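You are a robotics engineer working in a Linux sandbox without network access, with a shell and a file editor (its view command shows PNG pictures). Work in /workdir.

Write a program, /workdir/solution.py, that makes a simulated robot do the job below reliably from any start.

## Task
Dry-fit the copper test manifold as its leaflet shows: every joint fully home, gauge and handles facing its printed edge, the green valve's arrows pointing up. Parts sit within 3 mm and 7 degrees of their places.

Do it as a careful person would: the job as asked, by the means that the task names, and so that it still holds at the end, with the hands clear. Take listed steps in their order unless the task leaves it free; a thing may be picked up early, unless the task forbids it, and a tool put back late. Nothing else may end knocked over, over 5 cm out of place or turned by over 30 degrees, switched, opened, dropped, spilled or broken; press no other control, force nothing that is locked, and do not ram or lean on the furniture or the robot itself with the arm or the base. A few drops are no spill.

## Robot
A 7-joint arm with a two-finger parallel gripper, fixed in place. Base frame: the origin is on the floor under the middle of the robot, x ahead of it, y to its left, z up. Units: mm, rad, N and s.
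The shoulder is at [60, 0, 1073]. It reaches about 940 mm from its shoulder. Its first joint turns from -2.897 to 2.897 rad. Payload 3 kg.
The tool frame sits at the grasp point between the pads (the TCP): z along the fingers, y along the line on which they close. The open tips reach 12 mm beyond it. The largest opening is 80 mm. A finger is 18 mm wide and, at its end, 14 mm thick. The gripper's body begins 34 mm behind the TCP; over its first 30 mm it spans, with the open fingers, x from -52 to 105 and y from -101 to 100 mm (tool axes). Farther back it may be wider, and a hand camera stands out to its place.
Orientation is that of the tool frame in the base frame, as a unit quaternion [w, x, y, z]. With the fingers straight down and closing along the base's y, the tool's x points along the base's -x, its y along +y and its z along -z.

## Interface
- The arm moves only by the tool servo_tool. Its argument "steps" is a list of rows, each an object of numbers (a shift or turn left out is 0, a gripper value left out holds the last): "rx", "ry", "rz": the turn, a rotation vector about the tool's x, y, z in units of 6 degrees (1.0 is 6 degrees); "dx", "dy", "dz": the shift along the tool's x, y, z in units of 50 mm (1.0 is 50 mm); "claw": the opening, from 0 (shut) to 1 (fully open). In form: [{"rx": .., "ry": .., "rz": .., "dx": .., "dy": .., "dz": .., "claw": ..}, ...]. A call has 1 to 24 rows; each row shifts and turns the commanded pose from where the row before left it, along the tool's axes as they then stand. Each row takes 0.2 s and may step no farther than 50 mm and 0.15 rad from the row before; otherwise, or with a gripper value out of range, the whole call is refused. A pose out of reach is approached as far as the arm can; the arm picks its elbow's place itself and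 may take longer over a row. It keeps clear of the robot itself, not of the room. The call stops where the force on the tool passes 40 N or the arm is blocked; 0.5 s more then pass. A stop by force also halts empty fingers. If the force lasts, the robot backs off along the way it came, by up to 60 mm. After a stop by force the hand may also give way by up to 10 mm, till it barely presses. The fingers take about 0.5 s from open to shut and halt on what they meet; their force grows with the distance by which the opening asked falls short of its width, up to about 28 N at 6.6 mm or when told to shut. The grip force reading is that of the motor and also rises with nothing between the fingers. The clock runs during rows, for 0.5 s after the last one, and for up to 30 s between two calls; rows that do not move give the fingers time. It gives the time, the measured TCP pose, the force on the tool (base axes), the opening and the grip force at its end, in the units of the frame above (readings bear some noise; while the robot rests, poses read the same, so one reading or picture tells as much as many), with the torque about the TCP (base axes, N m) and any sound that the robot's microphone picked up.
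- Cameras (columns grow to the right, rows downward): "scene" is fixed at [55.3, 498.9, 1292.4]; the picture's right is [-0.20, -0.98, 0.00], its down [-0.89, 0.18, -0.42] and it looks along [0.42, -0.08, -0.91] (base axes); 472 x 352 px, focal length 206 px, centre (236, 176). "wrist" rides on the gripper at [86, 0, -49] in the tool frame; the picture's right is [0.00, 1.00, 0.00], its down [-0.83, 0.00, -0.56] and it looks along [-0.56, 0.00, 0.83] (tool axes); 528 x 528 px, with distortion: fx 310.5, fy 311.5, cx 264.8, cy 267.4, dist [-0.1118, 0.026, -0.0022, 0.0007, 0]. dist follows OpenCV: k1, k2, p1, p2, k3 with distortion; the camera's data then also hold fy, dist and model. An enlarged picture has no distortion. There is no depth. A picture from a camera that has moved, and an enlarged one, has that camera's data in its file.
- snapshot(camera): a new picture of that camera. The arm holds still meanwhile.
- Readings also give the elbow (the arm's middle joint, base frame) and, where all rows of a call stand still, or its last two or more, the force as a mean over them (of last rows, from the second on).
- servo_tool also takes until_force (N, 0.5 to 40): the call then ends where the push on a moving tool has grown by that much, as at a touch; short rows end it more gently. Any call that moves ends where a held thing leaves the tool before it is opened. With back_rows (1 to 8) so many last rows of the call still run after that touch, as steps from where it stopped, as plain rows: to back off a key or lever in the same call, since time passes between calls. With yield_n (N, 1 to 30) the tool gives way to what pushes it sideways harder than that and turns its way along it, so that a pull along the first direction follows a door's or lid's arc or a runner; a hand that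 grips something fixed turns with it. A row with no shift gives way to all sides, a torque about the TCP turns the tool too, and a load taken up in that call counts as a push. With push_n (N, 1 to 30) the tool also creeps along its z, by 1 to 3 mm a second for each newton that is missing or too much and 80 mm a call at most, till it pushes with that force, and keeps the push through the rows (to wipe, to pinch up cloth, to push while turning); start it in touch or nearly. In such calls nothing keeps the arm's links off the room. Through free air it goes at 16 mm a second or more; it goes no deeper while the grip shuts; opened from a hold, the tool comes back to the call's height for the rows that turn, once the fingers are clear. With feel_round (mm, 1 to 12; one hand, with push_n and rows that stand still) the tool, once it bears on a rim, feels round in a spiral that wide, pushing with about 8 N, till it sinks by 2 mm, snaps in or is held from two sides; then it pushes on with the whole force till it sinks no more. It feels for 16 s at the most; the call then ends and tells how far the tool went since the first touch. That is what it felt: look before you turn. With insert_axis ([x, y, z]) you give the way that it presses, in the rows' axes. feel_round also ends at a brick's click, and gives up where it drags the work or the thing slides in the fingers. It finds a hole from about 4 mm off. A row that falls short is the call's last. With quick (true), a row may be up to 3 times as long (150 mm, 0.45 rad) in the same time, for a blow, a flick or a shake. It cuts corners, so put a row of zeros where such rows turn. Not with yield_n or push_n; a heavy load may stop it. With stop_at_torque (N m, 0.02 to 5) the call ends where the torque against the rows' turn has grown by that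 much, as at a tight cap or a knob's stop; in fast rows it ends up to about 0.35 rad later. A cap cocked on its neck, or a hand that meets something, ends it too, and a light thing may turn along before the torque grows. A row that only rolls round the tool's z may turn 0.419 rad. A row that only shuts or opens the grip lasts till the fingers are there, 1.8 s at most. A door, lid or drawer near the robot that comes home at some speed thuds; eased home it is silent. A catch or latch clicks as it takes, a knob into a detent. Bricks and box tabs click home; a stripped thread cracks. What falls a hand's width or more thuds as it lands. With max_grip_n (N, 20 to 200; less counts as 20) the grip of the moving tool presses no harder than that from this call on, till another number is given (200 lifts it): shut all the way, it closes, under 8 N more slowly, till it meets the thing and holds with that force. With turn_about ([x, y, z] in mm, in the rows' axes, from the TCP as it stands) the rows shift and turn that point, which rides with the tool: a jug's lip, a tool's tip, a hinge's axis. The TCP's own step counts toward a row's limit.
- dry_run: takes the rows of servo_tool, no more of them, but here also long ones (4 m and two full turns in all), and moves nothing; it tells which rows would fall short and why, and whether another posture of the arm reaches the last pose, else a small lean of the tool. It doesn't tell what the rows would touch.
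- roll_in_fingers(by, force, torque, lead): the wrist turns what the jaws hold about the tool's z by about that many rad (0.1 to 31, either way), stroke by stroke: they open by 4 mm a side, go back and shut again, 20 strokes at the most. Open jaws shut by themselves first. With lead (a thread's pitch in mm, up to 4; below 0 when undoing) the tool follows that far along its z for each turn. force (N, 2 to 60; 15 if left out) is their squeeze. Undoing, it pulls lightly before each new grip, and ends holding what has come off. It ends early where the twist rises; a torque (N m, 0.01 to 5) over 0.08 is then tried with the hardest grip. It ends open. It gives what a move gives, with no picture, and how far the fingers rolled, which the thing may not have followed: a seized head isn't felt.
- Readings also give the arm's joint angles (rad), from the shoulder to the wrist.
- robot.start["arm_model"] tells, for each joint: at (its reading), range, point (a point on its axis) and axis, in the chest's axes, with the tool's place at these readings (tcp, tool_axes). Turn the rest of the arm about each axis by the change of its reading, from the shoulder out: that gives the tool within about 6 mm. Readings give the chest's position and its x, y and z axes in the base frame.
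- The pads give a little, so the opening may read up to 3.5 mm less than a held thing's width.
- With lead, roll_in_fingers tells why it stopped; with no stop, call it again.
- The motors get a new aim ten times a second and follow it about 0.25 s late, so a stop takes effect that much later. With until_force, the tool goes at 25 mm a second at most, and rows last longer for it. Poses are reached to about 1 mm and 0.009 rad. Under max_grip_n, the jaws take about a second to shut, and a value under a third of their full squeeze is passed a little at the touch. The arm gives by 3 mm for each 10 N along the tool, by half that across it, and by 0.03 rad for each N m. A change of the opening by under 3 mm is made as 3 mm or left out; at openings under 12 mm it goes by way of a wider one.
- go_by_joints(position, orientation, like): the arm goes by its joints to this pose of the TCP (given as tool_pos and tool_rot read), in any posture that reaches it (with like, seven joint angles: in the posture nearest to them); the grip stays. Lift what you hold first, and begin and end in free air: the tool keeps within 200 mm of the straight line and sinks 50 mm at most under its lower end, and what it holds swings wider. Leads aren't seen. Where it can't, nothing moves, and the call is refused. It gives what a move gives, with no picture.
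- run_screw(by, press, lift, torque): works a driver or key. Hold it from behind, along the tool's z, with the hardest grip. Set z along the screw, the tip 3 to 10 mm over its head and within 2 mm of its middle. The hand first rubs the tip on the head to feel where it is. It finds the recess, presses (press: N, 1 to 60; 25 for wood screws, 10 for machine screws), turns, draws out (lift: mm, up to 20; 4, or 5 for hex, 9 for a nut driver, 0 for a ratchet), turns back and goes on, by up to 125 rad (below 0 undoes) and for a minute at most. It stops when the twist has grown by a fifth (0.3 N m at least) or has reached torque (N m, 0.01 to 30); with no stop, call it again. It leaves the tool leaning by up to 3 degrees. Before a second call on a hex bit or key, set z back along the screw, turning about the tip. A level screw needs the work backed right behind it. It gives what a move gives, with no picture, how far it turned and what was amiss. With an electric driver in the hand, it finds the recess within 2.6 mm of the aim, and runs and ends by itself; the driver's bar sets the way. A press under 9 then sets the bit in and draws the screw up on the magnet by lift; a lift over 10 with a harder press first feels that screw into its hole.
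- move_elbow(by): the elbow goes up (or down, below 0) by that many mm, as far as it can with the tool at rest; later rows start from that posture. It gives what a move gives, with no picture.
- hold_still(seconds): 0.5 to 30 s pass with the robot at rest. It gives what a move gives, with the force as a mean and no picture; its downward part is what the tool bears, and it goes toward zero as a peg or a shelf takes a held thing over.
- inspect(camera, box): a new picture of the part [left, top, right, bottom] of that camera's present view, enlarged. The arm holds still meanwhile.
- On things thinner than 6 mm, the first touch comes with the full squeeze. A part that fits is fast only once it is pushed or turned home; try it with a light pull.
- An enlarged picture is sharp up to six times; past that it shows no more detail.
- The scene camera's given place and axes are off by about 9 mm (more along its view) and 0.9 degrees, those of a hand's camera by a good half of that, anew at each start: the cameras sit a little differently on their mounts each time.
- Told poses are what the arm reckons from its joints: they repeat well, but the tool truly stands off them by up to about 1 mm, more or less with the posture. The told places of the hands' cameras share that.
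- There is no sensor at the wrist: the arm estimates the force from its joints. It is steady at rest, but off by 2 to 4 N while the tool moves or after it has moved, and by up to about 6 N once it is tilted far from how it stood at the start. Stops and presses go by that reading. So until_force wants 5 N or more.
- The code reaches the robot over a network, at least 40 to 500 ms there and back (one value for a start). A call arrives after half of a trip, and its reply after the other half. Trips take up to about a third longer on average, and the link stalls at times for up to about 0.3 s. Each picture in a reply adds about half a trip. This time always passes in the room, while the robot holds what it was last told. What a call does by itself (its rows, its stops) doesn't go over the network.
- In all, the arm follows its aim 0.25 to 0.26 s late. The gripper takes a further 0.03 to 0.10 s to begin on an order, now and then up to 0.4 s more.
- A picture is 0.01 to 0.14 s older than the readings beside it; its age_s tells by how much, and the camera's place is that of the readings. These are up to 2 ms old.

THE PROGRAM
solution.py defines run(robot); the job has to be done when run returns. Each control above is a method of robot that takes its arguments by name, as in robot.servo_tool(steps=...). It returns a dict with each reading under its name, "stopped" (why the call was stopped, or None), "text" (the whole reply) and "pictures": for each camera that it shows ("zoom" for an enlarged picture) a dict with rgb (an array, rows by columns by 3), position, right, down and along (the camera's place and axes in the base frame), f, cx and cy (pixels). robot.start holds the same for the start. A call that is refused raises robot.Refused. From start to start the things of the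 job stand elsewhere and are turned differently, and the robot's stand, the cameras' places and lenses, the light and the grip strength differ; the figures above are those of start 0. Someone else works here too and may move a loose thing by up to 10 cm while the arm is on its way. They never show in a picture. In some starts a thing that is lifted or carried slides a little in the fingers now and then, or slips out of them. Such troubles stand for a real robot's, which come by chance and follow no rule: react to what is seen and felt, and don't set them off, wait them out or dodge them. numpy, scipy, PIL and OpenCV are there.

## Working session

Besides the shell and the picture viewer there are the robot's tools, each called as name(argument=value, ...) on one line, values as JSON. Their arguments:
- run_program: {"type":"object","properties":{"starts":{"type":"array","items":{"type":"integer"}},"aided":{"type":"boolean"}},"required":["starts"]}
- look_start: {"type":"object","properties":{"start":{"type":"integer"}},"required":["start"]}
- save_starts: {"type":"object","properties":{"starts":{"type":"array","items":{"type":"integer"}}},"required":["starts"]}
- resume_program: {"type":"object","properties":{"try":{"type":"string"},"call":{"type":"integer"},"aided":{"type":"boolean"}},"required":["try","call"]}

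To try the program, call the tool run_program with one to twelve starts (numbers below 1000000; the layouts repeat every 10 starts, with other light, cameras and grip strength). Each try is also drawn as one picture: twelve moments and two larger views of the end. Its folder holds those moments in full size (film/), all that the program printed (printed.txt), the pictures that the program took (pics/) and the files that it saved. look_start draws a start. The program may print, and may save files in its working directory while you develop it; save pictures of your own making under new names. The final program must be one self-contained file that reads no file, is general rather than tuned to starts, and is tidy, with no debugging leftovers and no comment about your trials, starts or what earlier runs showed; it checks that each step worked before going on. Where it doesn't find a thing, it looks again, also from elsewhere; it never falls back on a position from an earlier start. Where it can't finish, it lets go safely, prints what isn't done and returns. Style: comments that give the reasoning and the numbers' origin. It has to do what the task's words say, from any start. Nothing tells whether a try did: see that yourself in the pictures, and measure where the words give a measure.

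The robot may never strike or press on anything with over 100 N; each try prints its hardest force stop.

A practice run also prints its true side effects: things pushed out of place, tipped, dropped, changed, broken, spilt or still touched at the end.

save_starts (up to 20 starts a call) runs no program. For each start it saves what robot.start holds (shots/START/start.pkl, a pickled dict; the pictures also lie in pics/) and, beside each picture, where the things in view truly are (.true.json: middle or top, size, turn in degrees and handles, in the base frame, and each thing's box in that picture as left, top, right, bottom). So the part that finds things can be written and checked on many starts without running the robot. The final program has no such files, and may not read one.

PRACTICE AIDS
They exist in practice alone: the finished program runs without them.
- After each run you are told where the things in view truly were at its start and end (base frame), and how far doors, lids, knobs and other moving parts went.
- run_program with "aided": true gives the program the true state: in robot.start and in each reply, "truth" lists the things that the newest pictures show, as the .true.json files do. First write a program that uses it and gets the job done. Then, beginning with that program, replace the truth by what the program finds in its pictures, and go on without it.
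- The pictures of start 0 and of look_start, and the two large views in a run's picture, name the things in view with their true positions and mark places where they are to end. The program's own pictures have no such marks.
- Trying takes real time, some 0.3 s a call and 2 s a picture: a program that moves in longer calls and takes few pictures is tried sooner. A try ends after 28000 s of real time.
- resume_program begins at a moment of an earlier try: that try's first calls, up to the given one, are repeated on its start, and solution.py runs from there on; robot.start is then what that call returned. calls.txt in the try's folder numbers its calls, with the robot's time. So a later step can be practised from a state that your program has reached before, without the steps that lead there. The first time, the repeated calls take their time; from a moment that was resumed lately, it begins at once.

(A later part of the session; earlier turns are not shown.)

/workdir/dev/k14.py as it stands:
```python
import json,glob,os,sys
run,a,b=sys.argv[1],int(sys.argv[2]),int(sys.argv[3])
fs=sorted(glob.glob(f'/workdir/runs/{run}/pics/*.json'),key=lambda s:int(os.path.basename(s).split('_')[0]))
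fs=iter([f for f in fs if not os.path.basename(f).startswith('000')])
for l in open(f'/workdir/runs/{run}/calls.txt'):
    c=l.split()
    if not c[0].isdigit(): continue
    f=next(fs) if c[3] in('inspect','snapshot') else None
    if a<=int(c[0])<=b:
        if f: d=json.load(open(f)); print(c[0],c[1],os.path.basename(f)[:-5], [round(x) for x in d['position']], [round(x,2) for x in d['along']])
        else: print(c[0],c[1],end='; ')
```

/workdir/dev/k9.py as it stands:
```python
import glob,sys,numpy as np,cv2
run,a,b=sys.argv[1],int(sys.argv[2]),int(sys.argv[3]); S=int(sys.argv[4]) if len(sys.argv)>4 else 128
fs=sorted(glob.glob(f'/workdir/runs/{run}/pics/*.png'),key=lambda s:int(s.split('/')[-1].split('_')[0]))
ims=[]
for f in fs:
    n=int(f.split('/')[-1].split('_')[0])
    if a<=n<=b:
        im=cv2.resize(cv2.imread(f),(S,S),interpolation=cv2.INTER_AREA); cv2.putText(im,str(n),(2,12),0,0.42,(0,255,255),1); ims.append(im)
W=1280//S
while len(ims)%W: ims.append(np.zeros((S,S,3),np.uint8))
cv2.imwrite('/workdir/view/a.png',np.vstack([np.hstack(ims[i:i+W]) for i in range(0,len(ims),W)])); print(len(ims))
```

View /workdir/view/a.png

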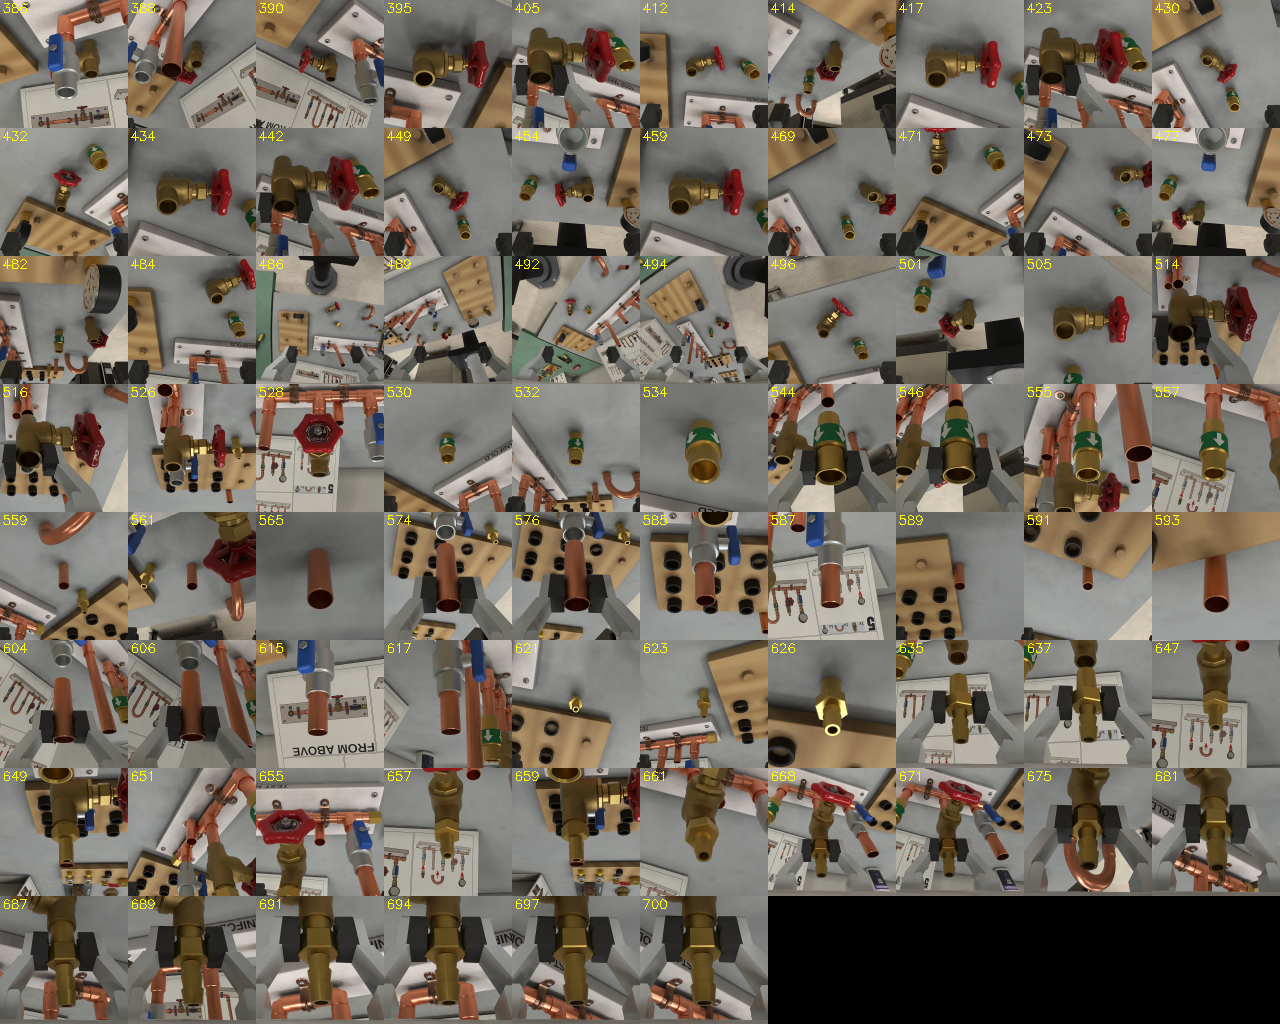

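```bash
cd /workdir && python dev/k14.py 074_start8456 400 600 | cut -c1-200 | grep -v wrist | head -50;  python dev/k9.py 074_start8456 470 700 128
```

```text
433 1105.0; 434 1105.2 486_zoom [221, 521, 900] [-0.23, -0.75, -0.62]
435 1108.3; 436 1108.5 488_zoom [346, 284, 901] [-0.75, 0.24, -0.62]
437 1117.2; 438 1121.0; 439 1124.2; 440 1124.4 492_zoom [105, 322, 899] [0.36, 0.11, -0.93]
459 1174.3; 460 1174.6 513_zoom [294, 370, 946] [-0.43, 0.44, -0.79]
461 1180.0; 462 1180.3 515_zoom [47, 436, 948] [0.6, 0.16, -0.79]
472 1208.6; 473 1208.8 527_zoom [248, 533, 984] [-0.24, -0.24, -0.94]
474 1214.6; 475 1216.1; 476 1216.3 530_zoom [56, 341, 906] [0.56, 0.55, -0.61]
477 1223.2; 478 1225.9; 479 1226.1 533_zoom [134, 580, 869] [0.37, -0.7, -0.61]
480 1228.2; 481 1229.7; 482 1231.9; 483 1233.6; 484 1234.8; 485 1237.2; 486 1242.7; 487 1245.9; 488 1247.5; 489 1247.7 543_zoom [366, 412, 953] [0.56, -0.0, -0.83]
490 1249.8; 491 1250.1 545_zoom [367, 411, 939] [0.55, 0.0, -0.84]
492 1252.0; 493 1252.9; 494 1256.5; 495 1257.5; 496 1258.8; 497 1260.8; 498 1262.3; 499 1263.5; 500 1265.0; 501 1265.9; 502 1266.2 557_zoom [275, 446, 981] [0.74, -0.18, -0.65]
503 1270.1; 504 1270.3 559_zoom [404, 233, 982] [0.18, 0.74, -0.64]
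505 1275.7; 506 1275.9 561_zoom [472, 10, 982] [0.27, 0.21, -0.94]
507 1281.1; 508 1281.3 563_zoom [726, 84, 904] [-0.78, -0.09, -0.61]
509 1288.6; 510 1288.8 565_zoom [621, 51, 909] [-0.52, 0.19, -0.83]
511 1290.5; 512 1292.0; 513 1294.2; 514 1295.9; 515 1297.1; 516 1299.5; 517 1305.1; 518 1306.3; 519 1307.6; 520 1308.5; 521 1308.8 576_zoom [353, 509, 981] [-0.4, 0.41, -0.82]
522 1311.1; 523 1311.4 578_zoom [352, 509, 970] [-0.39, 0.41, -0.83]
524 1313.7; 525 1314.8; 526 1318.5; 527 1320.8; 528 1321.8; 529 1323.6; 530 1325.5; 531 1327.1; 532 1329.0; 533 1329.2 589_zoom [406, 392, 954] [-0.57, 0.71, -0.42]
534 1333.6; 535 1333.8 591_zoom [115, 423, 953] [0.71, 0.57, -0.42]
536 1338.4; 537 1338.6 593_zoom [192, 243, 985] [0.31, 0.13, -0.94]
538 1344.2; 539 1344.5 595_zoom [457, 250, 906] [-0.79, 0.1, -0.61]
540 1352.9; 541 1353.2 597_zoom [226, 230, 896] [0.27, 0.28, -0.92]
558 1403.9; 559 1404.1 616_zoom [456, 250, 906] [-0.79, 0.1, -0.61]
560 1408.9; 561 1409.1 618_zoom [217, 210, 984] [0.21, 0.27, -0.94]
562 1413.8; 563 1414.0 620_zoom [242, 220, 897] [0.17, 0.35, -0.92]
581 1459.6; 582 1459.8 639_zoom [453, 339, 954] [-0.47, 0.78, -0.42]
583 1464.1; 584 1464.3 641_zoom [196, 426, 1007] [0.65, 0.4, -0.65]
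70
```

View /workdir/view/a.png

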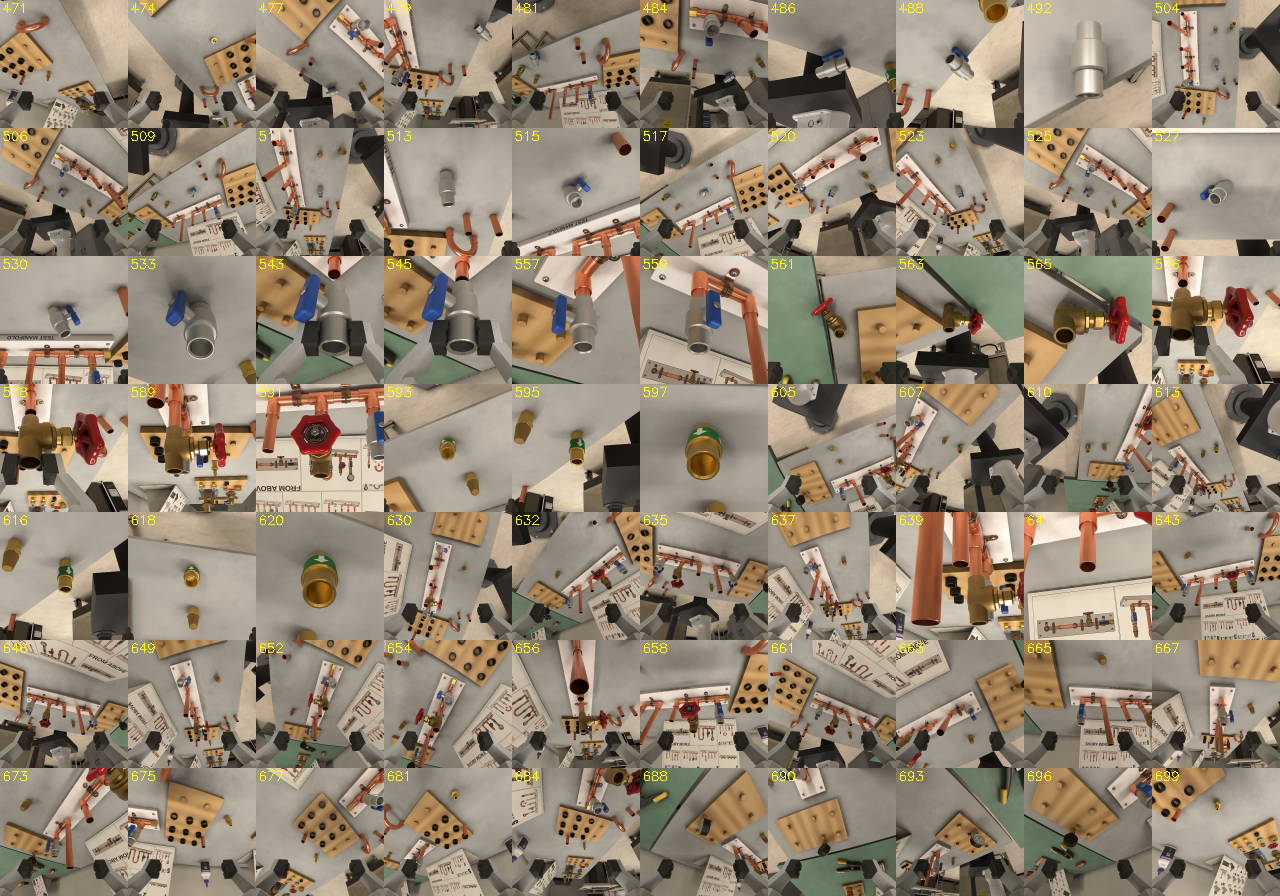

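```bash
cd /workdir && python dev/k14.py 074_start8456 536 582 | cut -c1-200;  python dev/k14.py 074_start8452 490 510 2>/dev/null | cut -c1-200; grep -n "^LIFT\|^STAND_OFF\|^PLAY\|^JOINT\|^CLOSE" src/*.py; grep -n "def ways" -A75 src/g_plan.py | grep -v '# dev'
```

```text
536 1338.4; 537 1338.6 593_zoom [192, 243, 985] [0.31, 0.13, -0.94]
538 1344.2; 539 1344.5 595_zoom [457, 250, 906] [-0.79, 0.1, -0.61]
540 1352.9; 541 1353.2 597_zoom [226, 230, 896] [0.27, 0.28, -0.92]
542 1354.8; 543 1356.3; 544 1358.4; 545 1360.2; 546 1361.5; 547 1363.1; 548 1366.1; 549 1366.4 605_wrist [218, 251, 1156] [0.13, 0.06, -0.99]
550 1372.1; 551 1372.3 607_wrist [497, 245, 1086] [-0.57, 0.07, -0.82]
552 1378.1; 553 1381.1; 554 1381.3 610_wrist [87, 415, 1087] [0.46, -0.35, -0.82]
555 1387.1; 556 1388.6; 557 1388.9 613_wrist [359, 62, 1085] [-0.22, 0.54, -0.81]
558 1403.9; 559 1404.1 616_zoom [456, 250, 906] [-0.79, 0.1, -0.61]
560 1408.9; 561 1409.1 618_zoom [217, 210, 984] [0.21, 0.27, -0.94]
562 1413.8; 563 1414.0 620_zoom [242, 220, 897] [0.17, 0.35, -0.92]
564 1415.6; 565 1417.1; 566 1419.3; 567 1421.0; 568 1422.2; 569 1424.1; 570 1427.3; 571 1428.8; 572 1431.0; 573 1431.2 630_wrist [376, 416, 1156] [-0.12, 0.07, -0.99]
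574 1437.0; 575 1437.2 632_wrist [99, 449, 1086] [0.58, -0.01, -0.82]
576 1443.0; 577 1446.2; 578 1446.4 635_wrist [448, 641, 1085] [-0.3, -0.49, -0.82]
579 1450.5; 580 1450.7 637_wrist [439, 243, 1087] [-0.27, 0.51, -0.82]
581 1459.6; 582 1459.8 639_zoom [453, 339, 954] [-0.47, 0.78, -0.42]
src/b_models.py:9:JOINT = 18.0        # how deep every pipe goes into its socket
src/g_plan.py:8:PLAY = 13.0         # how much wider than a part the fingers open to go round it
src/g_plan.py:9:LIFT = 46.0         # a part goes straight up and down by so much, out of a cup or onto a joint
src/g_plan.py:10:CLOSE = 5.0         # a push begins so far from the part
src/g_plan.py:11:STAND_OFF = 70.0    # from so far back along the fingers, the hand camera looks straight at a part
291:    def ways(self, start, goal, points, things, ceiling):
292-        """Ways from start to goal that are clear for the hand and its load, the lowest first: up,
293-        across and down, each leg as a list of poses. Tight ways come last."""
294-        direct = self.chain.arc(start, goal)
295-        for margin in (12, 6):
296-            if len(direct) < 3 or self.passable(direct, points, things, margin):
297-                yield [direct]
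298-            for height in np.arange(min(start[2, 3], goal[2, 3], ceiling - 30) + 25, ceiling + 25, 28):
299-                up, down = (self.climb(T, height, points, things) for T in (start, goal))
300-                if up and down:
301-                    across = self.chain.arc(up[-1][-1], down[-1][-1])
302-                    if self.passable(across, points, things, margin):
303-                        yield up + [across] + backward(down)
304-
305-    def routes(self, posture, start, goal, onward, points, things, ceiling):
306-        """Of the lowest few ways, those that the arm can follow from a posture, and on to the pose
307-        `onward`; each with the posture in which it ends."""
308-        for _, legs in zip(range(6), self.ways(start, goal, points, things, ceiling)):
309-            postures = self.chain.follow(posture, np.concatenate(legs + [line(goal, onward)]))
310-            if postures is not None:
311-                room, slack = self.chain.room(postures), self.link_slack(postures, things)
312-                if room.min() > min(0.05, room[0] - 0.01) and slack.min() > min(0, slack[0] - 3):
313-                    yield legs, postures[-1]
314-
315-    def raised(self, T, height):
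316-        """The pose lifted to a height; at the edge of the arm's reach it's also drawn inward."""
317-        out = (T[:3, 3] - self.chain.shoulder) * [1, 1, 0]
318-        lift = max(height - T[2, 3], 0)
319-        inward = np.clip(np.linalg.norm(out) - 700, 0, 0.6 * max(lift - 80, 0))
320-        return shifted(T, lift * Z - inward * unit(out))
321-
322-    def wriggle(self, posture, T, points, things):
323-        """A pose close by that is higher and leaves more room to the hand and the joints, or None."""
324-        steps = RANDOM.uniform(-1, 1, (400, 6)) * (np.arange(400) > 0)[:, None]     # the first stays put
325-        poses = pose(rot(0.07 * steps[:, 3:]) @ T[:3, :3], T[:3, 3] + 9 * steps[:, :3])
326-        postures, left = self.chain.solve(np.tile(posture, (400, 1)), poses, 4)
327-        slack = np.minimum(self.slack(poses, points, things), self.link_slack(postures, things))
328-        gains = poses[:, 2, 3] + 2 * np.minimum(slack, 15) + 300 * np.minimum(self.chain.room(postures), 0.4)
329-        best = np.argmax(np.where((left < 1) & (slack > min(slack[0] - 0.3, 1)), gains, -np.inf))
330-        return poses[best] if best else None
331-
332-    def way_up(self, posture, T, points, things, ceiling):
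333-        """A route from a pose to one high over the bench, and its last posture, or None. It ends
334-        upright if it can; a hand that still leans hangs lower, so it goes higher."""
335-        azimuth, radius, _, u, v, roll = self.chain.polar(T)
336-        easy = np.clip(roll, 0.6 - self.chain.high[6], -0.6 - self.chain.low[6])
337-        tops = (0, 640, easy), (0.5, 560, roll), (1, 480, roll), (0, 520, easy / 2), (1.4, 480, roll)
338-        for keep, farthest, turn in tops:
339-            height = ceiling + 80 * min(keep * np.hypot(u, v), 1)
340-            numbers = azimuth, np.clip(radius, 420, farthest), height, keep * u, keep * v, turn
341-            top = self.chain.cartesian(np.array([numbers]))[0]
342-            for route in self.routes(posture, T, top, top, points, things, ceiling):
343-                return route
```

```bash
cd /workdir && nproc; cat dev/dlib.py | head -70; grep -v '# dev' src/f_scene.py | sed -n 1,235p; python dev/k14.py 074_start8457 1 130 | cut -c1-160 | grep -v '^$' | awk '{print $(NF-6), $(NF-5),$(NF-4),$(NF-3)}' | tr '\n' ' '
```

```text
2
import pickle,json,glob,sys,time
def log(*a,**k): print(*[np.round(x,2) if isinstance(x,(float,np.ndarray,np.floating)) else x for x in a],flush=True)
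for _f in sorted(glob.glob('/workdir/src/*.py')): exec(compile(open(_f).read(),_f,'exec'))
np.set_printoptions(suppress=True,precision=2,linewidth=170)
def draw(view,pts,im=None,s=2,col=(0,255,0),cam=False):
    if im is None: im=cv2.resize(view.rgb[:,:,::-1],None,fx=s,fy=s,interpolation=cv2.INTER_CUBIC)
    uv=view.pixels(pts) if cam else view.project(pts)
    for u in uv[view.inside(uv)]:
        cv2.circle(im,tuple(int(round(c)) for c in ((u+0.5)*s-0.5)*4),3,col,-1,cv2.LINE_AA,2)
    return im
def grid(ims,cols,name,flip=False):
    h=max(i.shape[0] for i in ims); w=max(i.shape[1] for i in ims)
    ims=[np.pad(i[::-1,::-1] if flip else i,((0,h-i.shape[0]),(0,w-i.shape[1]),(0,0))) for i in ims]
    while len(ims)%cols: ims.append(ims[0]*0)
    cv2.imwrite(name,np.vstack([np.hstack(ims[i:i+cols]) for i in range(0,len(ims),cols)]))
CAM = pose([[0, -.8266, -.5627], [1, 0, 0], [0, -.5627, .8266]], [85.9, 0, -48.3])
def loadcal(f,cam=None):
    cam=cam or Camera(CAM); vs=[]
    for tag,p,R,w,q,pic in pickle.load(open(f,'rb')):
        v=cam.take(pic,w); v.tag=tag; v.q=q; v.wide=pic.get('dist') is not None; vs.append(v)
    return cam,vs
def freefit(views,build,x0,prior,spreads,pitch=1.5,occl=None,rounds=3,verbose=False):
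    """build(x,view)->(shape,T camera-from-model); dimensions may depend on x"""
    x=np.array(x0,float); x0=x.copy(); prior=np.array(prior,float)
    for spread in spreads:
      for _ in range(rounds):
        H=np.diag(1/prior**2); g=(x0-x)/prior**2; res=[]
        for v in views:
            def pts(x):
                sh,T=build(x,v); eye=inverse(T)[:3,3]
                f=[s.edges(eye,pitch) for s in sh.solids]
                return sh,T,eye,np.vstack([a for a,b in f]),np.vstack([b for a,b in f])
            sh,T,eye,P,Tn=pts(x)
            aside=0.05*unit(np.cross(P-eye,Tn))
            seen=~(sh.hides(eye,P+aside)&sh.hides(eye,P-aside))
            seen&=v.inside(v.pixels(apply(T,P)),4)
            if occl: seen&=~occl(v,apply(T,P))
            if seen.sum()<5: continue
            uv=v.pixels(apply(T,P[seen])); al=unit(v.pixels(apply(T,P[seen]+0.2*Tn[seen]))-uv); n=np.column_stack([-al[:,1],al[:,0]])
            scale=v.K[0,0]/apply(T,P[seen])[:,2].mean(); width=max(spread*scale,0.8)
            off,w=Sight(v,None,None).nearest_edges(uv,n,width)
            res.append(np.median(np.abs(off[w>0.5]))/scale if (w>0.5).any() else np.nan)
            w=w/(1+(off/(0.7*width))**2)**2/max(0.6*scale,1.5)**2
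            J=np.zeros((len(uv),len(x)))
            for i in range(len(x)):
                if prior[i]<1e-5: continue
                for sg in (1,-1):
                    d=np.zeros(len(x)); d[i]=sg*prior[i]*1e-4
                    _,T2,_,P2,_=pts(x+d)
                    if len(P2)==len(P):
                        J[:,i]=((v.pixels(apply(T2,P2[seen]))-uv)*n).sum(1)/d[i]; break
            J[np.abs(J).max(1)>1e4]=0
            H+=J.T@(J*w[:,None]); g+=J.T@(w*off)
        C=np.linalg.inv(H); x+=C@g
      if verbose: print(spread,x,np.array(res))
    return x,np.sqrt(np.diag(C)),np.array(res)
def six(x): return pose(rot(x[3:6]),x[:3])
def ortho(v,O,u,w,ur,wr,s=6,step=10,marks=None):
    """metric picture of the plane through O with axes u (right), w (up)"""
    U=np.arange(ur[0],ur[1],1/s); W=np.arange(wr[1],wr[0],-1/s)
    P=np.array(O,float)+U[None,:,None]*u+W[:,None,None]*w
    im=np.ascontiguousarray(sample(v.rgb,v.project(P))[:,:,::-1]); ov=im.copy()
    for a in range(int(np.ceil(ur[0]/step))*step,int(ur[1])+1,step):
        x=int(round((a-ur[0])*s)); cv2.line(ov,(x,0),(x,len(W)),(255,255,0),1); cv2.putText(im,str(a),(x+1,len(W)-3),0,0.33,(0,255,255),1);cv2.putText(ov,str(a),(x+1,len(W)-3),0,0.33,(0,255,255),1)
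    for a in range(int(np.ceil(wr[0]/step))*step,int(wr[1])+1,step):
        y=int(round((wr[1]-a)*s)); cv2.line(ov,(0,y),(len(U),y),(255,255,0),1); cv2.putText(im,str(a),(1,y-2),0,0.33,(0,255,255),1);cv2.putText(ov,str(a),(1,y-2),0,0.33,(0,255,255),1)
    return cv2.addWeighted(im,0.65,ov,0.35,0)
def loadpic(f,m):
    j=json.load(open(f+'.json')); j['rgb']=cv2.imread(f+'.png')[:,:,::-1].copy(); return j
def survey(s):


# ----------------------------------------------------------------------------- the scene

# How far polishing may shift and turn a thing:
FREE = np.array([3, 3, 3, 0.1, 0.1, 0.1])                   # a loose part
RESTING = np.array([2, 2, 0.1, 0.02, 0.02, 0.05])           # one whose height is known
SEATED = np.array([2, 2, 3, 0.03, 0.03, 0.1])               # one in its joint
SWAYING = np.array([1.5, 1.5, 1e-3, 0.005, 0.005, 0.02])    # one that has been checked there
FLAT = np.array([6, 6, 1e-3, 1e-5, 1e-5, 0.03])             # furniture on the bench
# The colours to seek, the rarest first, and the parts that each may belong to.
MARKS = {BLUE: [COCK], RED: [WHEEL], GREEN: [CHECK], BLACK: [GAUGE], COPPER: [SHORT, MEDIUM, LONG, BEND],
         BRASS: [CHECK, TAIL, SILENCER, GAUGE], TAN: [SILENCER]}


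def find_manifold(views):
    """The manifold among the copper that the views agree on, at any usual bench height."""
    sheets = [Evidence(view.resized(0.4), []) for view in views]
    low = np.array([-700, -900, 700])
    field = volume(sheets, [COPPER], np.eye(4), low, (1000, 1000, 830), 7)[0]
    seeds = np.array([point for _, point in peaks(field, np.eye(4), low, 7, 0.15)[:60]])
    if len(seeds) == 0:
        return None
    guesses = guesses_at(MANIFOLD, COPPER, seeds, any_heading(12000))
    found, _ = search(MANIFOLD, sheets, guesses, free=[1, 1, 1, 0, 0, 1], keep=64)
    manifold = Thing(MANIFOLD, found)
    seen, right = np.sum([sheet.tally(manifold) for sheet in sheets], 0)
    return manifold if seen > 1.5 and right > 0.4 * seen else None


def bench_tint(views):
    """The commonest tint of the pictures, which is that of the grey bench."""
    tints = np.vstack([view.tint()[::4, ::4].reshape(-1, 2) for view in views])
    counts, *bins = np.histogram2d(*tints.T, 60, [[-0.15, 0.15]] * 2)
    best = np.unravel_index(ndimage.gaussian_filter(counts, 1.5).argmax(), counts.shape)
    return np.array([edges[i:i + 2].mean() for edges, i in zip(bins, best)])


def pad_edges(opening):
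    """The edges of the black pads' backs in the tool's frame, measured in enlarged pictures."""
    x, near, far = 8.35, -5.62, 10.11
    lines = np.array([[(x, 3, far), (x, 8.5, far)], [(-x, 3, near), (-x, 7.1, near)],
                      [(x, 9.5, near + 1), (x, 9.5, far - 1)], [(1 - x, 8.09, near), (x - 1, 8.09, near)]])
    lines = np.vstack([(lines + Y * opening / 2) * [1, side, 1] for side in (1, -1)])
    points = [np.linspace(a, b, int(np.linalg.norm(b - a) / 0.6)) for a, b in lines]
    return np.vstack(points), np.vstack([np.tile(unit(p[-1] - p[0]), (len(p), 1)) for p in points])


def calibrate(camera, manifold, views, pad_views):
    """Finds how the camera really sits on the hand, together with the manifold's pose: seen from
    many sides the manifold must stay in one place, and the pads must be where the hand has them."""
    def place(x):
        return pose(rot(Z * x[9]) @ manifold.pose[:3, :3], manifold.pose[:3, 3] + x[6:9])

    def sight(view):
        outline = outline_in(view, MANIFOLD, [], 5)
        return Sight(view, lambda x: outline(place(x)), lambda x: inverse(view.told @ motion(x)) @ place(x))

    # The mount is off by some 5 mm and half a degree, at times by twice that. Other things' edges can
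    # then hold the fit in a false place, where half as many are met; it's begun again from elsewhere.
    prior, fits = np.array([6, 6, 6, 0.012, 0.012, 0.012, 15, 15, 10, 0.05]), []
    views = [view for view in views if view.sees(manifold.skin(20)).mean() > 0.3]
    sights = [sight(view) for view in views]
    while len(fits) < 20 and not any(met > 0.62 for _, met in fits):
        x = RANDOM.normal(0, 0.6 * prior) * bool(fits) * (np.arange(10) < 9)
        for _ in range(4):
            x, met = align(sights, x, prior, (12, 8, 5, 3), within=1.5)
        fits.append((x, met))
    x, _ = max(fits, key=lambda fit: fit[1])
    pads = [Sight(view, lambda x, view=view: pad_edges(view.opening), lambda x: inverse(camera.in_tool @ motion(x)))
            for view in pad_views]
    for more, spreads in (([], (3, 2, 1, 0.6)), (pads, (2, 1.2, 0.6, 0.3))):
        camera.error = motion(x)
        x, met = align([sight(view) for view in views] + more, x, prior, spreads)
    camera.error = motion(x)
    return Thing(MANIFOLD, place(x), met)


def in_plain_sight(points, thing, view, known):
    """For points on a thing: one where the view shows them, zero where something is in front of it."""
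    free = (view.clear() > 0) & (view.render(known)[0] > apply(inverse(view.pose), thing.centre)[2])
    return sample(free.astype(np.float32), view.project(points))


def dial_vote(gauge, views, known):
    """Below zero if the gauge's dial is where its back is thought to be. A dial in shade is as grey
    as a gleaming back, but it has print: its grey varies by five levels or more, the back's by under one."""
    x, z = np.meshgrid(*[np.arange(-14, 14.1, 0.5)] * 2)
    vote = 0.0
    for view, side in product(views, (-1, 1)):
        view = view.around(gauge.centre, 45, min(view.scale(gauge.centre), 2.0))
        points = apply(gauge.pose, np.dstack([x, 0 * x + 11 * side, z + 55]))
        facing = side * unit(view.eye - gauge.centre) @ gauge.pose[:3, 1]
        if facing > 0.2 and in_plain_sight(points, gauge, view, known).mean() > 0.9:
            grey = sample(view.rgb, view.project(points)).mean(2)
            printed = np.median(np.abs(ndimage.gaussian_filter(grey, 1.4) - ndimage.gaussian_filter(grey, 6))) > 2
            vote += facing * (-side if printed else side)
    return vote


def arrow_vote(valve, views, known):
    """Above zero if the arrows on the check valve's green band point along its z, below zero if
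    against it. Going along an arrow, its white widens all at once and then tapers to the tip."""
    height, turn = np.linspace(21, 37, 33), np.linspace(0, 2 * np.pi, 144, endpoint=False)
    out = np.column_stack([np.cos(turn), np.sin(turn), 0 * turn])
    points = apply(valve.pose, 13 * out + height[:, None, None] * Z)
    white = weight = np.zeros(points.shape[:2])
    for view in views:
        view = view.around(valve.centre, 25, min(view.scale(valve.centre), 4.0))
        facing = np.sum(unit(view.eye - points) * (out @ valve.pose[:3, :3].T), -1)
        trust = np.maximum(facing - 0.3, 0) ** 2 * in_plain_sight(points, valve, view, known)
        white = white + trust * ramp(sample(view.tint()[..., 0], view.project(points)), -0.6, -0.2)
        weight = weight + trust
    profile = (white.sum(1) / np.maximum(weight.sum(1), 1e-6))
    rise = np.diff(profile)
    return np.sum(rise[2:-2] ** 3) / max(np.sum(np.abs(rise[2:-2]) ** 3), 1e-9)


def in_hand(held, view, known):
    """How a part really sits in the hand (a pose in the tool's frame). The pads hold it square to
    themselves, but it may have slid between them, or swivelled. One picture tells little of
    depth, and a false swivel can make up for small errors of the model, or hide the faint edges.
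    So a changed pose has to be clearly better, by edges that were a whole millimetre off, and
    edges that it hides count as missed."""
    kind, tool, down = held.kind, view.tool, -view.tool[2, :3] * (X + Z)
    options, outline = [], outline_in(view, kind, [], 1.5)
    expected = max(len(outline(tool @ held.pose)[0]), 1)

    def consider(start, handicap):
        found = polish(Thing(kind, start), [view], [], [1.2, 0.6, 1.5, 0.015, 0.025, 0.03], (2, 1, 0.5), tool, within=1)
        shown = min(len(outline(found.pose)[0]) / expected, 1) if handicap else 1
        options.append((found.merit * shown - handicap, found))

    # The grip itself may be off by a millimetre or two, which shows only across the line of sight.
    for miss in (0, 1.5, -1.5, 3.5, -3.5):
        consider(tool @ pose(p=miss * view.camera.in_tool[:3, 1]) @ held.pose, 0.007 * miss ** 2)
    for slide, swivel in [*product((-4, 3, 6, 10, 15), [0]), *product((0, 4, 9), (0.12, -0.12, 0.3, -0.3))]:
        consider(tool @ pose(rot(Y * swivel), slide * down) @ held.pose, 0.03 + 0.004 * abs(slide) + 0.2 * abs(swivel))
    if max(option[0] for option in options) < 0.75:
        # It may have swung far round; its colours tell roughly where to.
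        sheet = Evidence(view.around(tool[:3, 3], 2 * kind.shape.reach + 15, 1.5), known)
        swivels, slides = RANDOM.uniform(-1.7, 1.7, (6000, 1)), RANDOM.normal(0, 5, (6000, 3))
        guesses = tool @ pose(rot(Y * swivels), slides * (X + Z) + 2 * Z) @ pose(p=-2 * Z) @ held.pose
        for guess in guesses[np.argsort(-sheet.score(kind, guesses, 1.3))[:20]]:
            consider(guess, 0.1)
    _, best = max(options, key=lambda option: option[0])
    return Thing(kind, inverse(tool) @ best.pose, best.merit)


def on_joint(part, views, known):
    """How a fitted part really sits: it may stand high in its joint, or be turned any way."""
    kind = part.kind
    sheets = [Evidence(view.around(part.centre, kind.shape.reach * 1.6 + 10, 1.2), known) for view in views]
    turns = np.eye(3) if kind is BEND else any_heading(500)
    guesses = pose(turns @ part.pose[:3, :3], part.pose[:3, 3] + np.outer(RANDOM.uniform(-8, JOINT, 500), Z))
    found, _ = search(kind, sheets, guesses, free=[0.5, 0.5, 1, 0.2, 0.2, 1])
    options = [polish(Thing(kind, T), views, known, SEATED, (2, 1.2, 0.6)) for T in (part.pose, found)]
    scores = [support(option, sheets) * option.merit for option in options]
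    seen = options[int(scores[1] > 1.05 * scores[0])]
    if kind is GAUGE and dial_vote(seen, views, known) < 0:
        return polish(Thing(kind, seen.pose @ kind.flip(Z)), views, known, SEATED, (2, 1.2, 0.6))
    return seen


class Scene:
    """What is known of the bench: the manifold, the furniture round it, and the parts."""

    def __init__(self, manifold):
        self.manifold, self.furniture, self.loose, self.fitted = manifold, [], [], {}
        self.sound = set()                  # the slots whose parts were right when last looked at
        self.places = np.zeros((0, 3))      # points of the bench top, well inside its edges

    @property
    def bench(self):
        return self.manifold.pose[2, 3]

    def things(self, *without):
        things = [self.manifold, *self.furniture, *self.fitted.values(), *self.loose]
        return [thing for thing in things if thing not in without]

    def forget(self, part):
        self.loose = [thing for thing in self.loose if thing is not part]
        self.fitted = {slot: thing for slot, thing in self.fitted.items() if thing is not part}
        self.sound &= set(self.fitted)

    def slot_of(self, part):
        return next((slot for slot, thing in self.fitted.items() if thing is part), None)

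    def wanted(self, kind):
        return sum(slot.kind is kind and slot not in self.fitted for slot in SLOTS)

    def remoteness(self, point):
        return np.linalg.norm((self.places - point)[:, :2], axis=1).min(initial=np.inf)

    def credible(self, part):
        """Off the bench, where tools lie about, a find has to match well before it's touched."""
        return part.merit > 0.58 or self.remoteness(part.centre) < 75

    def needed(self):
        """The loose parts that the empty slots call for: of each kind, those that matched best."""
        parts = sorted(filter(self.credible, self.loose), key=lambda part: -part.merit)
        return [part for i, part in enumerate(parts)
                if sum(other.kind is part.kind for other in parts[:i]) < self.wanted(part.kind)]

    def missing(self):
        """The kinds of which too few parts are known, each as often as it's short."""
        wanted = Counter(slot.kind for slot in SLOTS if slot not in self.fitted)
        return wanted - Counter(part.kind for part in self.needed())

    def local(self, points):
        return apply(inverse(self.manifold.pose), points)

    def off_row(self, points):
        """The level distance from the row of sockets."""
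        x, y = np.moveaxis(self.local(points), -1, 0)[:2]
        return np.hypot(np.maximum(np.abs(x) - SOCKETS[-1], 0), y)

    def find_furniture(self, views):
        """The board at each end of the manifold and the leaflet behind it; they're in the hand's
        way and hide parts."""
        small, boards = [view.resized(0.4) for view in views], (PIPE_BOARD, FITTINGS_BOARD)
        for kinds, low, high in ((boards, (-520, -300, 18), (-100, 200, 30)), (boards, (100, -300, 18), (520, 200, 30)),
                                 ((LEAFLET,), (-350, 100, 20), (350, 280, 100))):
            kind, sheets = kinds[0], (Evidence(view, self.things()) for view in small)
            field = volume(sheets, [kind.mark], self.manifold.pose, low, high, 10)[0]
            seeds = apply(self.manifold.pose, low + np.argwhere(field > 0.25)[:, ::-1] * 10)
            if len(seeds) < 30:
                continue
            sheets = [Evidence(view, self.things()) for view in small if view.sees(seeds).mean() > 0.1]
            # All three stand roughly square to the manifold.
            turns = rot(np.outer(RANDOM.uniform(-0.6, 0.6, 3000), Z)) @ self.manifold.pose[:3, :3]
            guesses = guesses_at(kind, kind.mark, seeds, turns)
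            guesses[:, 2, 3] = self.bench
            # The wall behind the bench is the colour of paper too.
            found, score = search(kind, sheets, guesses,
003_zoom [298, 408, 1091] 005_zoom [298, 408, 1091] 008_wrist [236, 306, 1144] 011_wrist [386, 132, 1144] 013_wrist [398, -97, 1145] 016_wrist [603, -184, 1138] 018_wrist [602, 52, 1070] 022_wrist [712, -394, 1070] 025_wrist [857, -64, 1070] 028_wrist [422, 25, 1069] 030_wrist [636, 268, 1070] 033_wrist [584, 395, 1113] 037_wrist [737, 49, 1069] 040_wrist [418, 285, 1069] 042_wrist [492, 446, 1113] 045_wrist [784, 291, 1069] 049_wrist [497, 649, 1070] 052_wrist [418, 592, 1070] 054_wrist [591, 443, 1069] 057_wrist [418, 593, 1070] 060_zoom [548, 316, 1000] 062_zoom [719, 148, 921] 065_zoom [710, 284, 912] 073_zoom [683, 287, 911] 075_zoom [682, 288, 897] 086_zoom [666, 162, 894] 089_zoom [450, 364, 894] 092_zoom [643, 179, 985] 094_zoom [582, 24, 908] 097_zoom [645, 193, 901] 110_zoom [610, 106, 875] 118_wrist [701, 308, 1063] 121_wrist [502, 435, 978] 124_wrist [670, 108, 977] 126_wrist [792, 378, 1037] 129_wrist [702, 81, 1064] 132_wrist [484, 168, 977] 134_wrist [602, -107, 979] 140_wrist [649, 300, 978] 145_zoom [369, 591, 981] 147_zoom [420, 357, 903] 150_zoom [350, 556, 893] 160_zoom [599, 10, 910] 
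```

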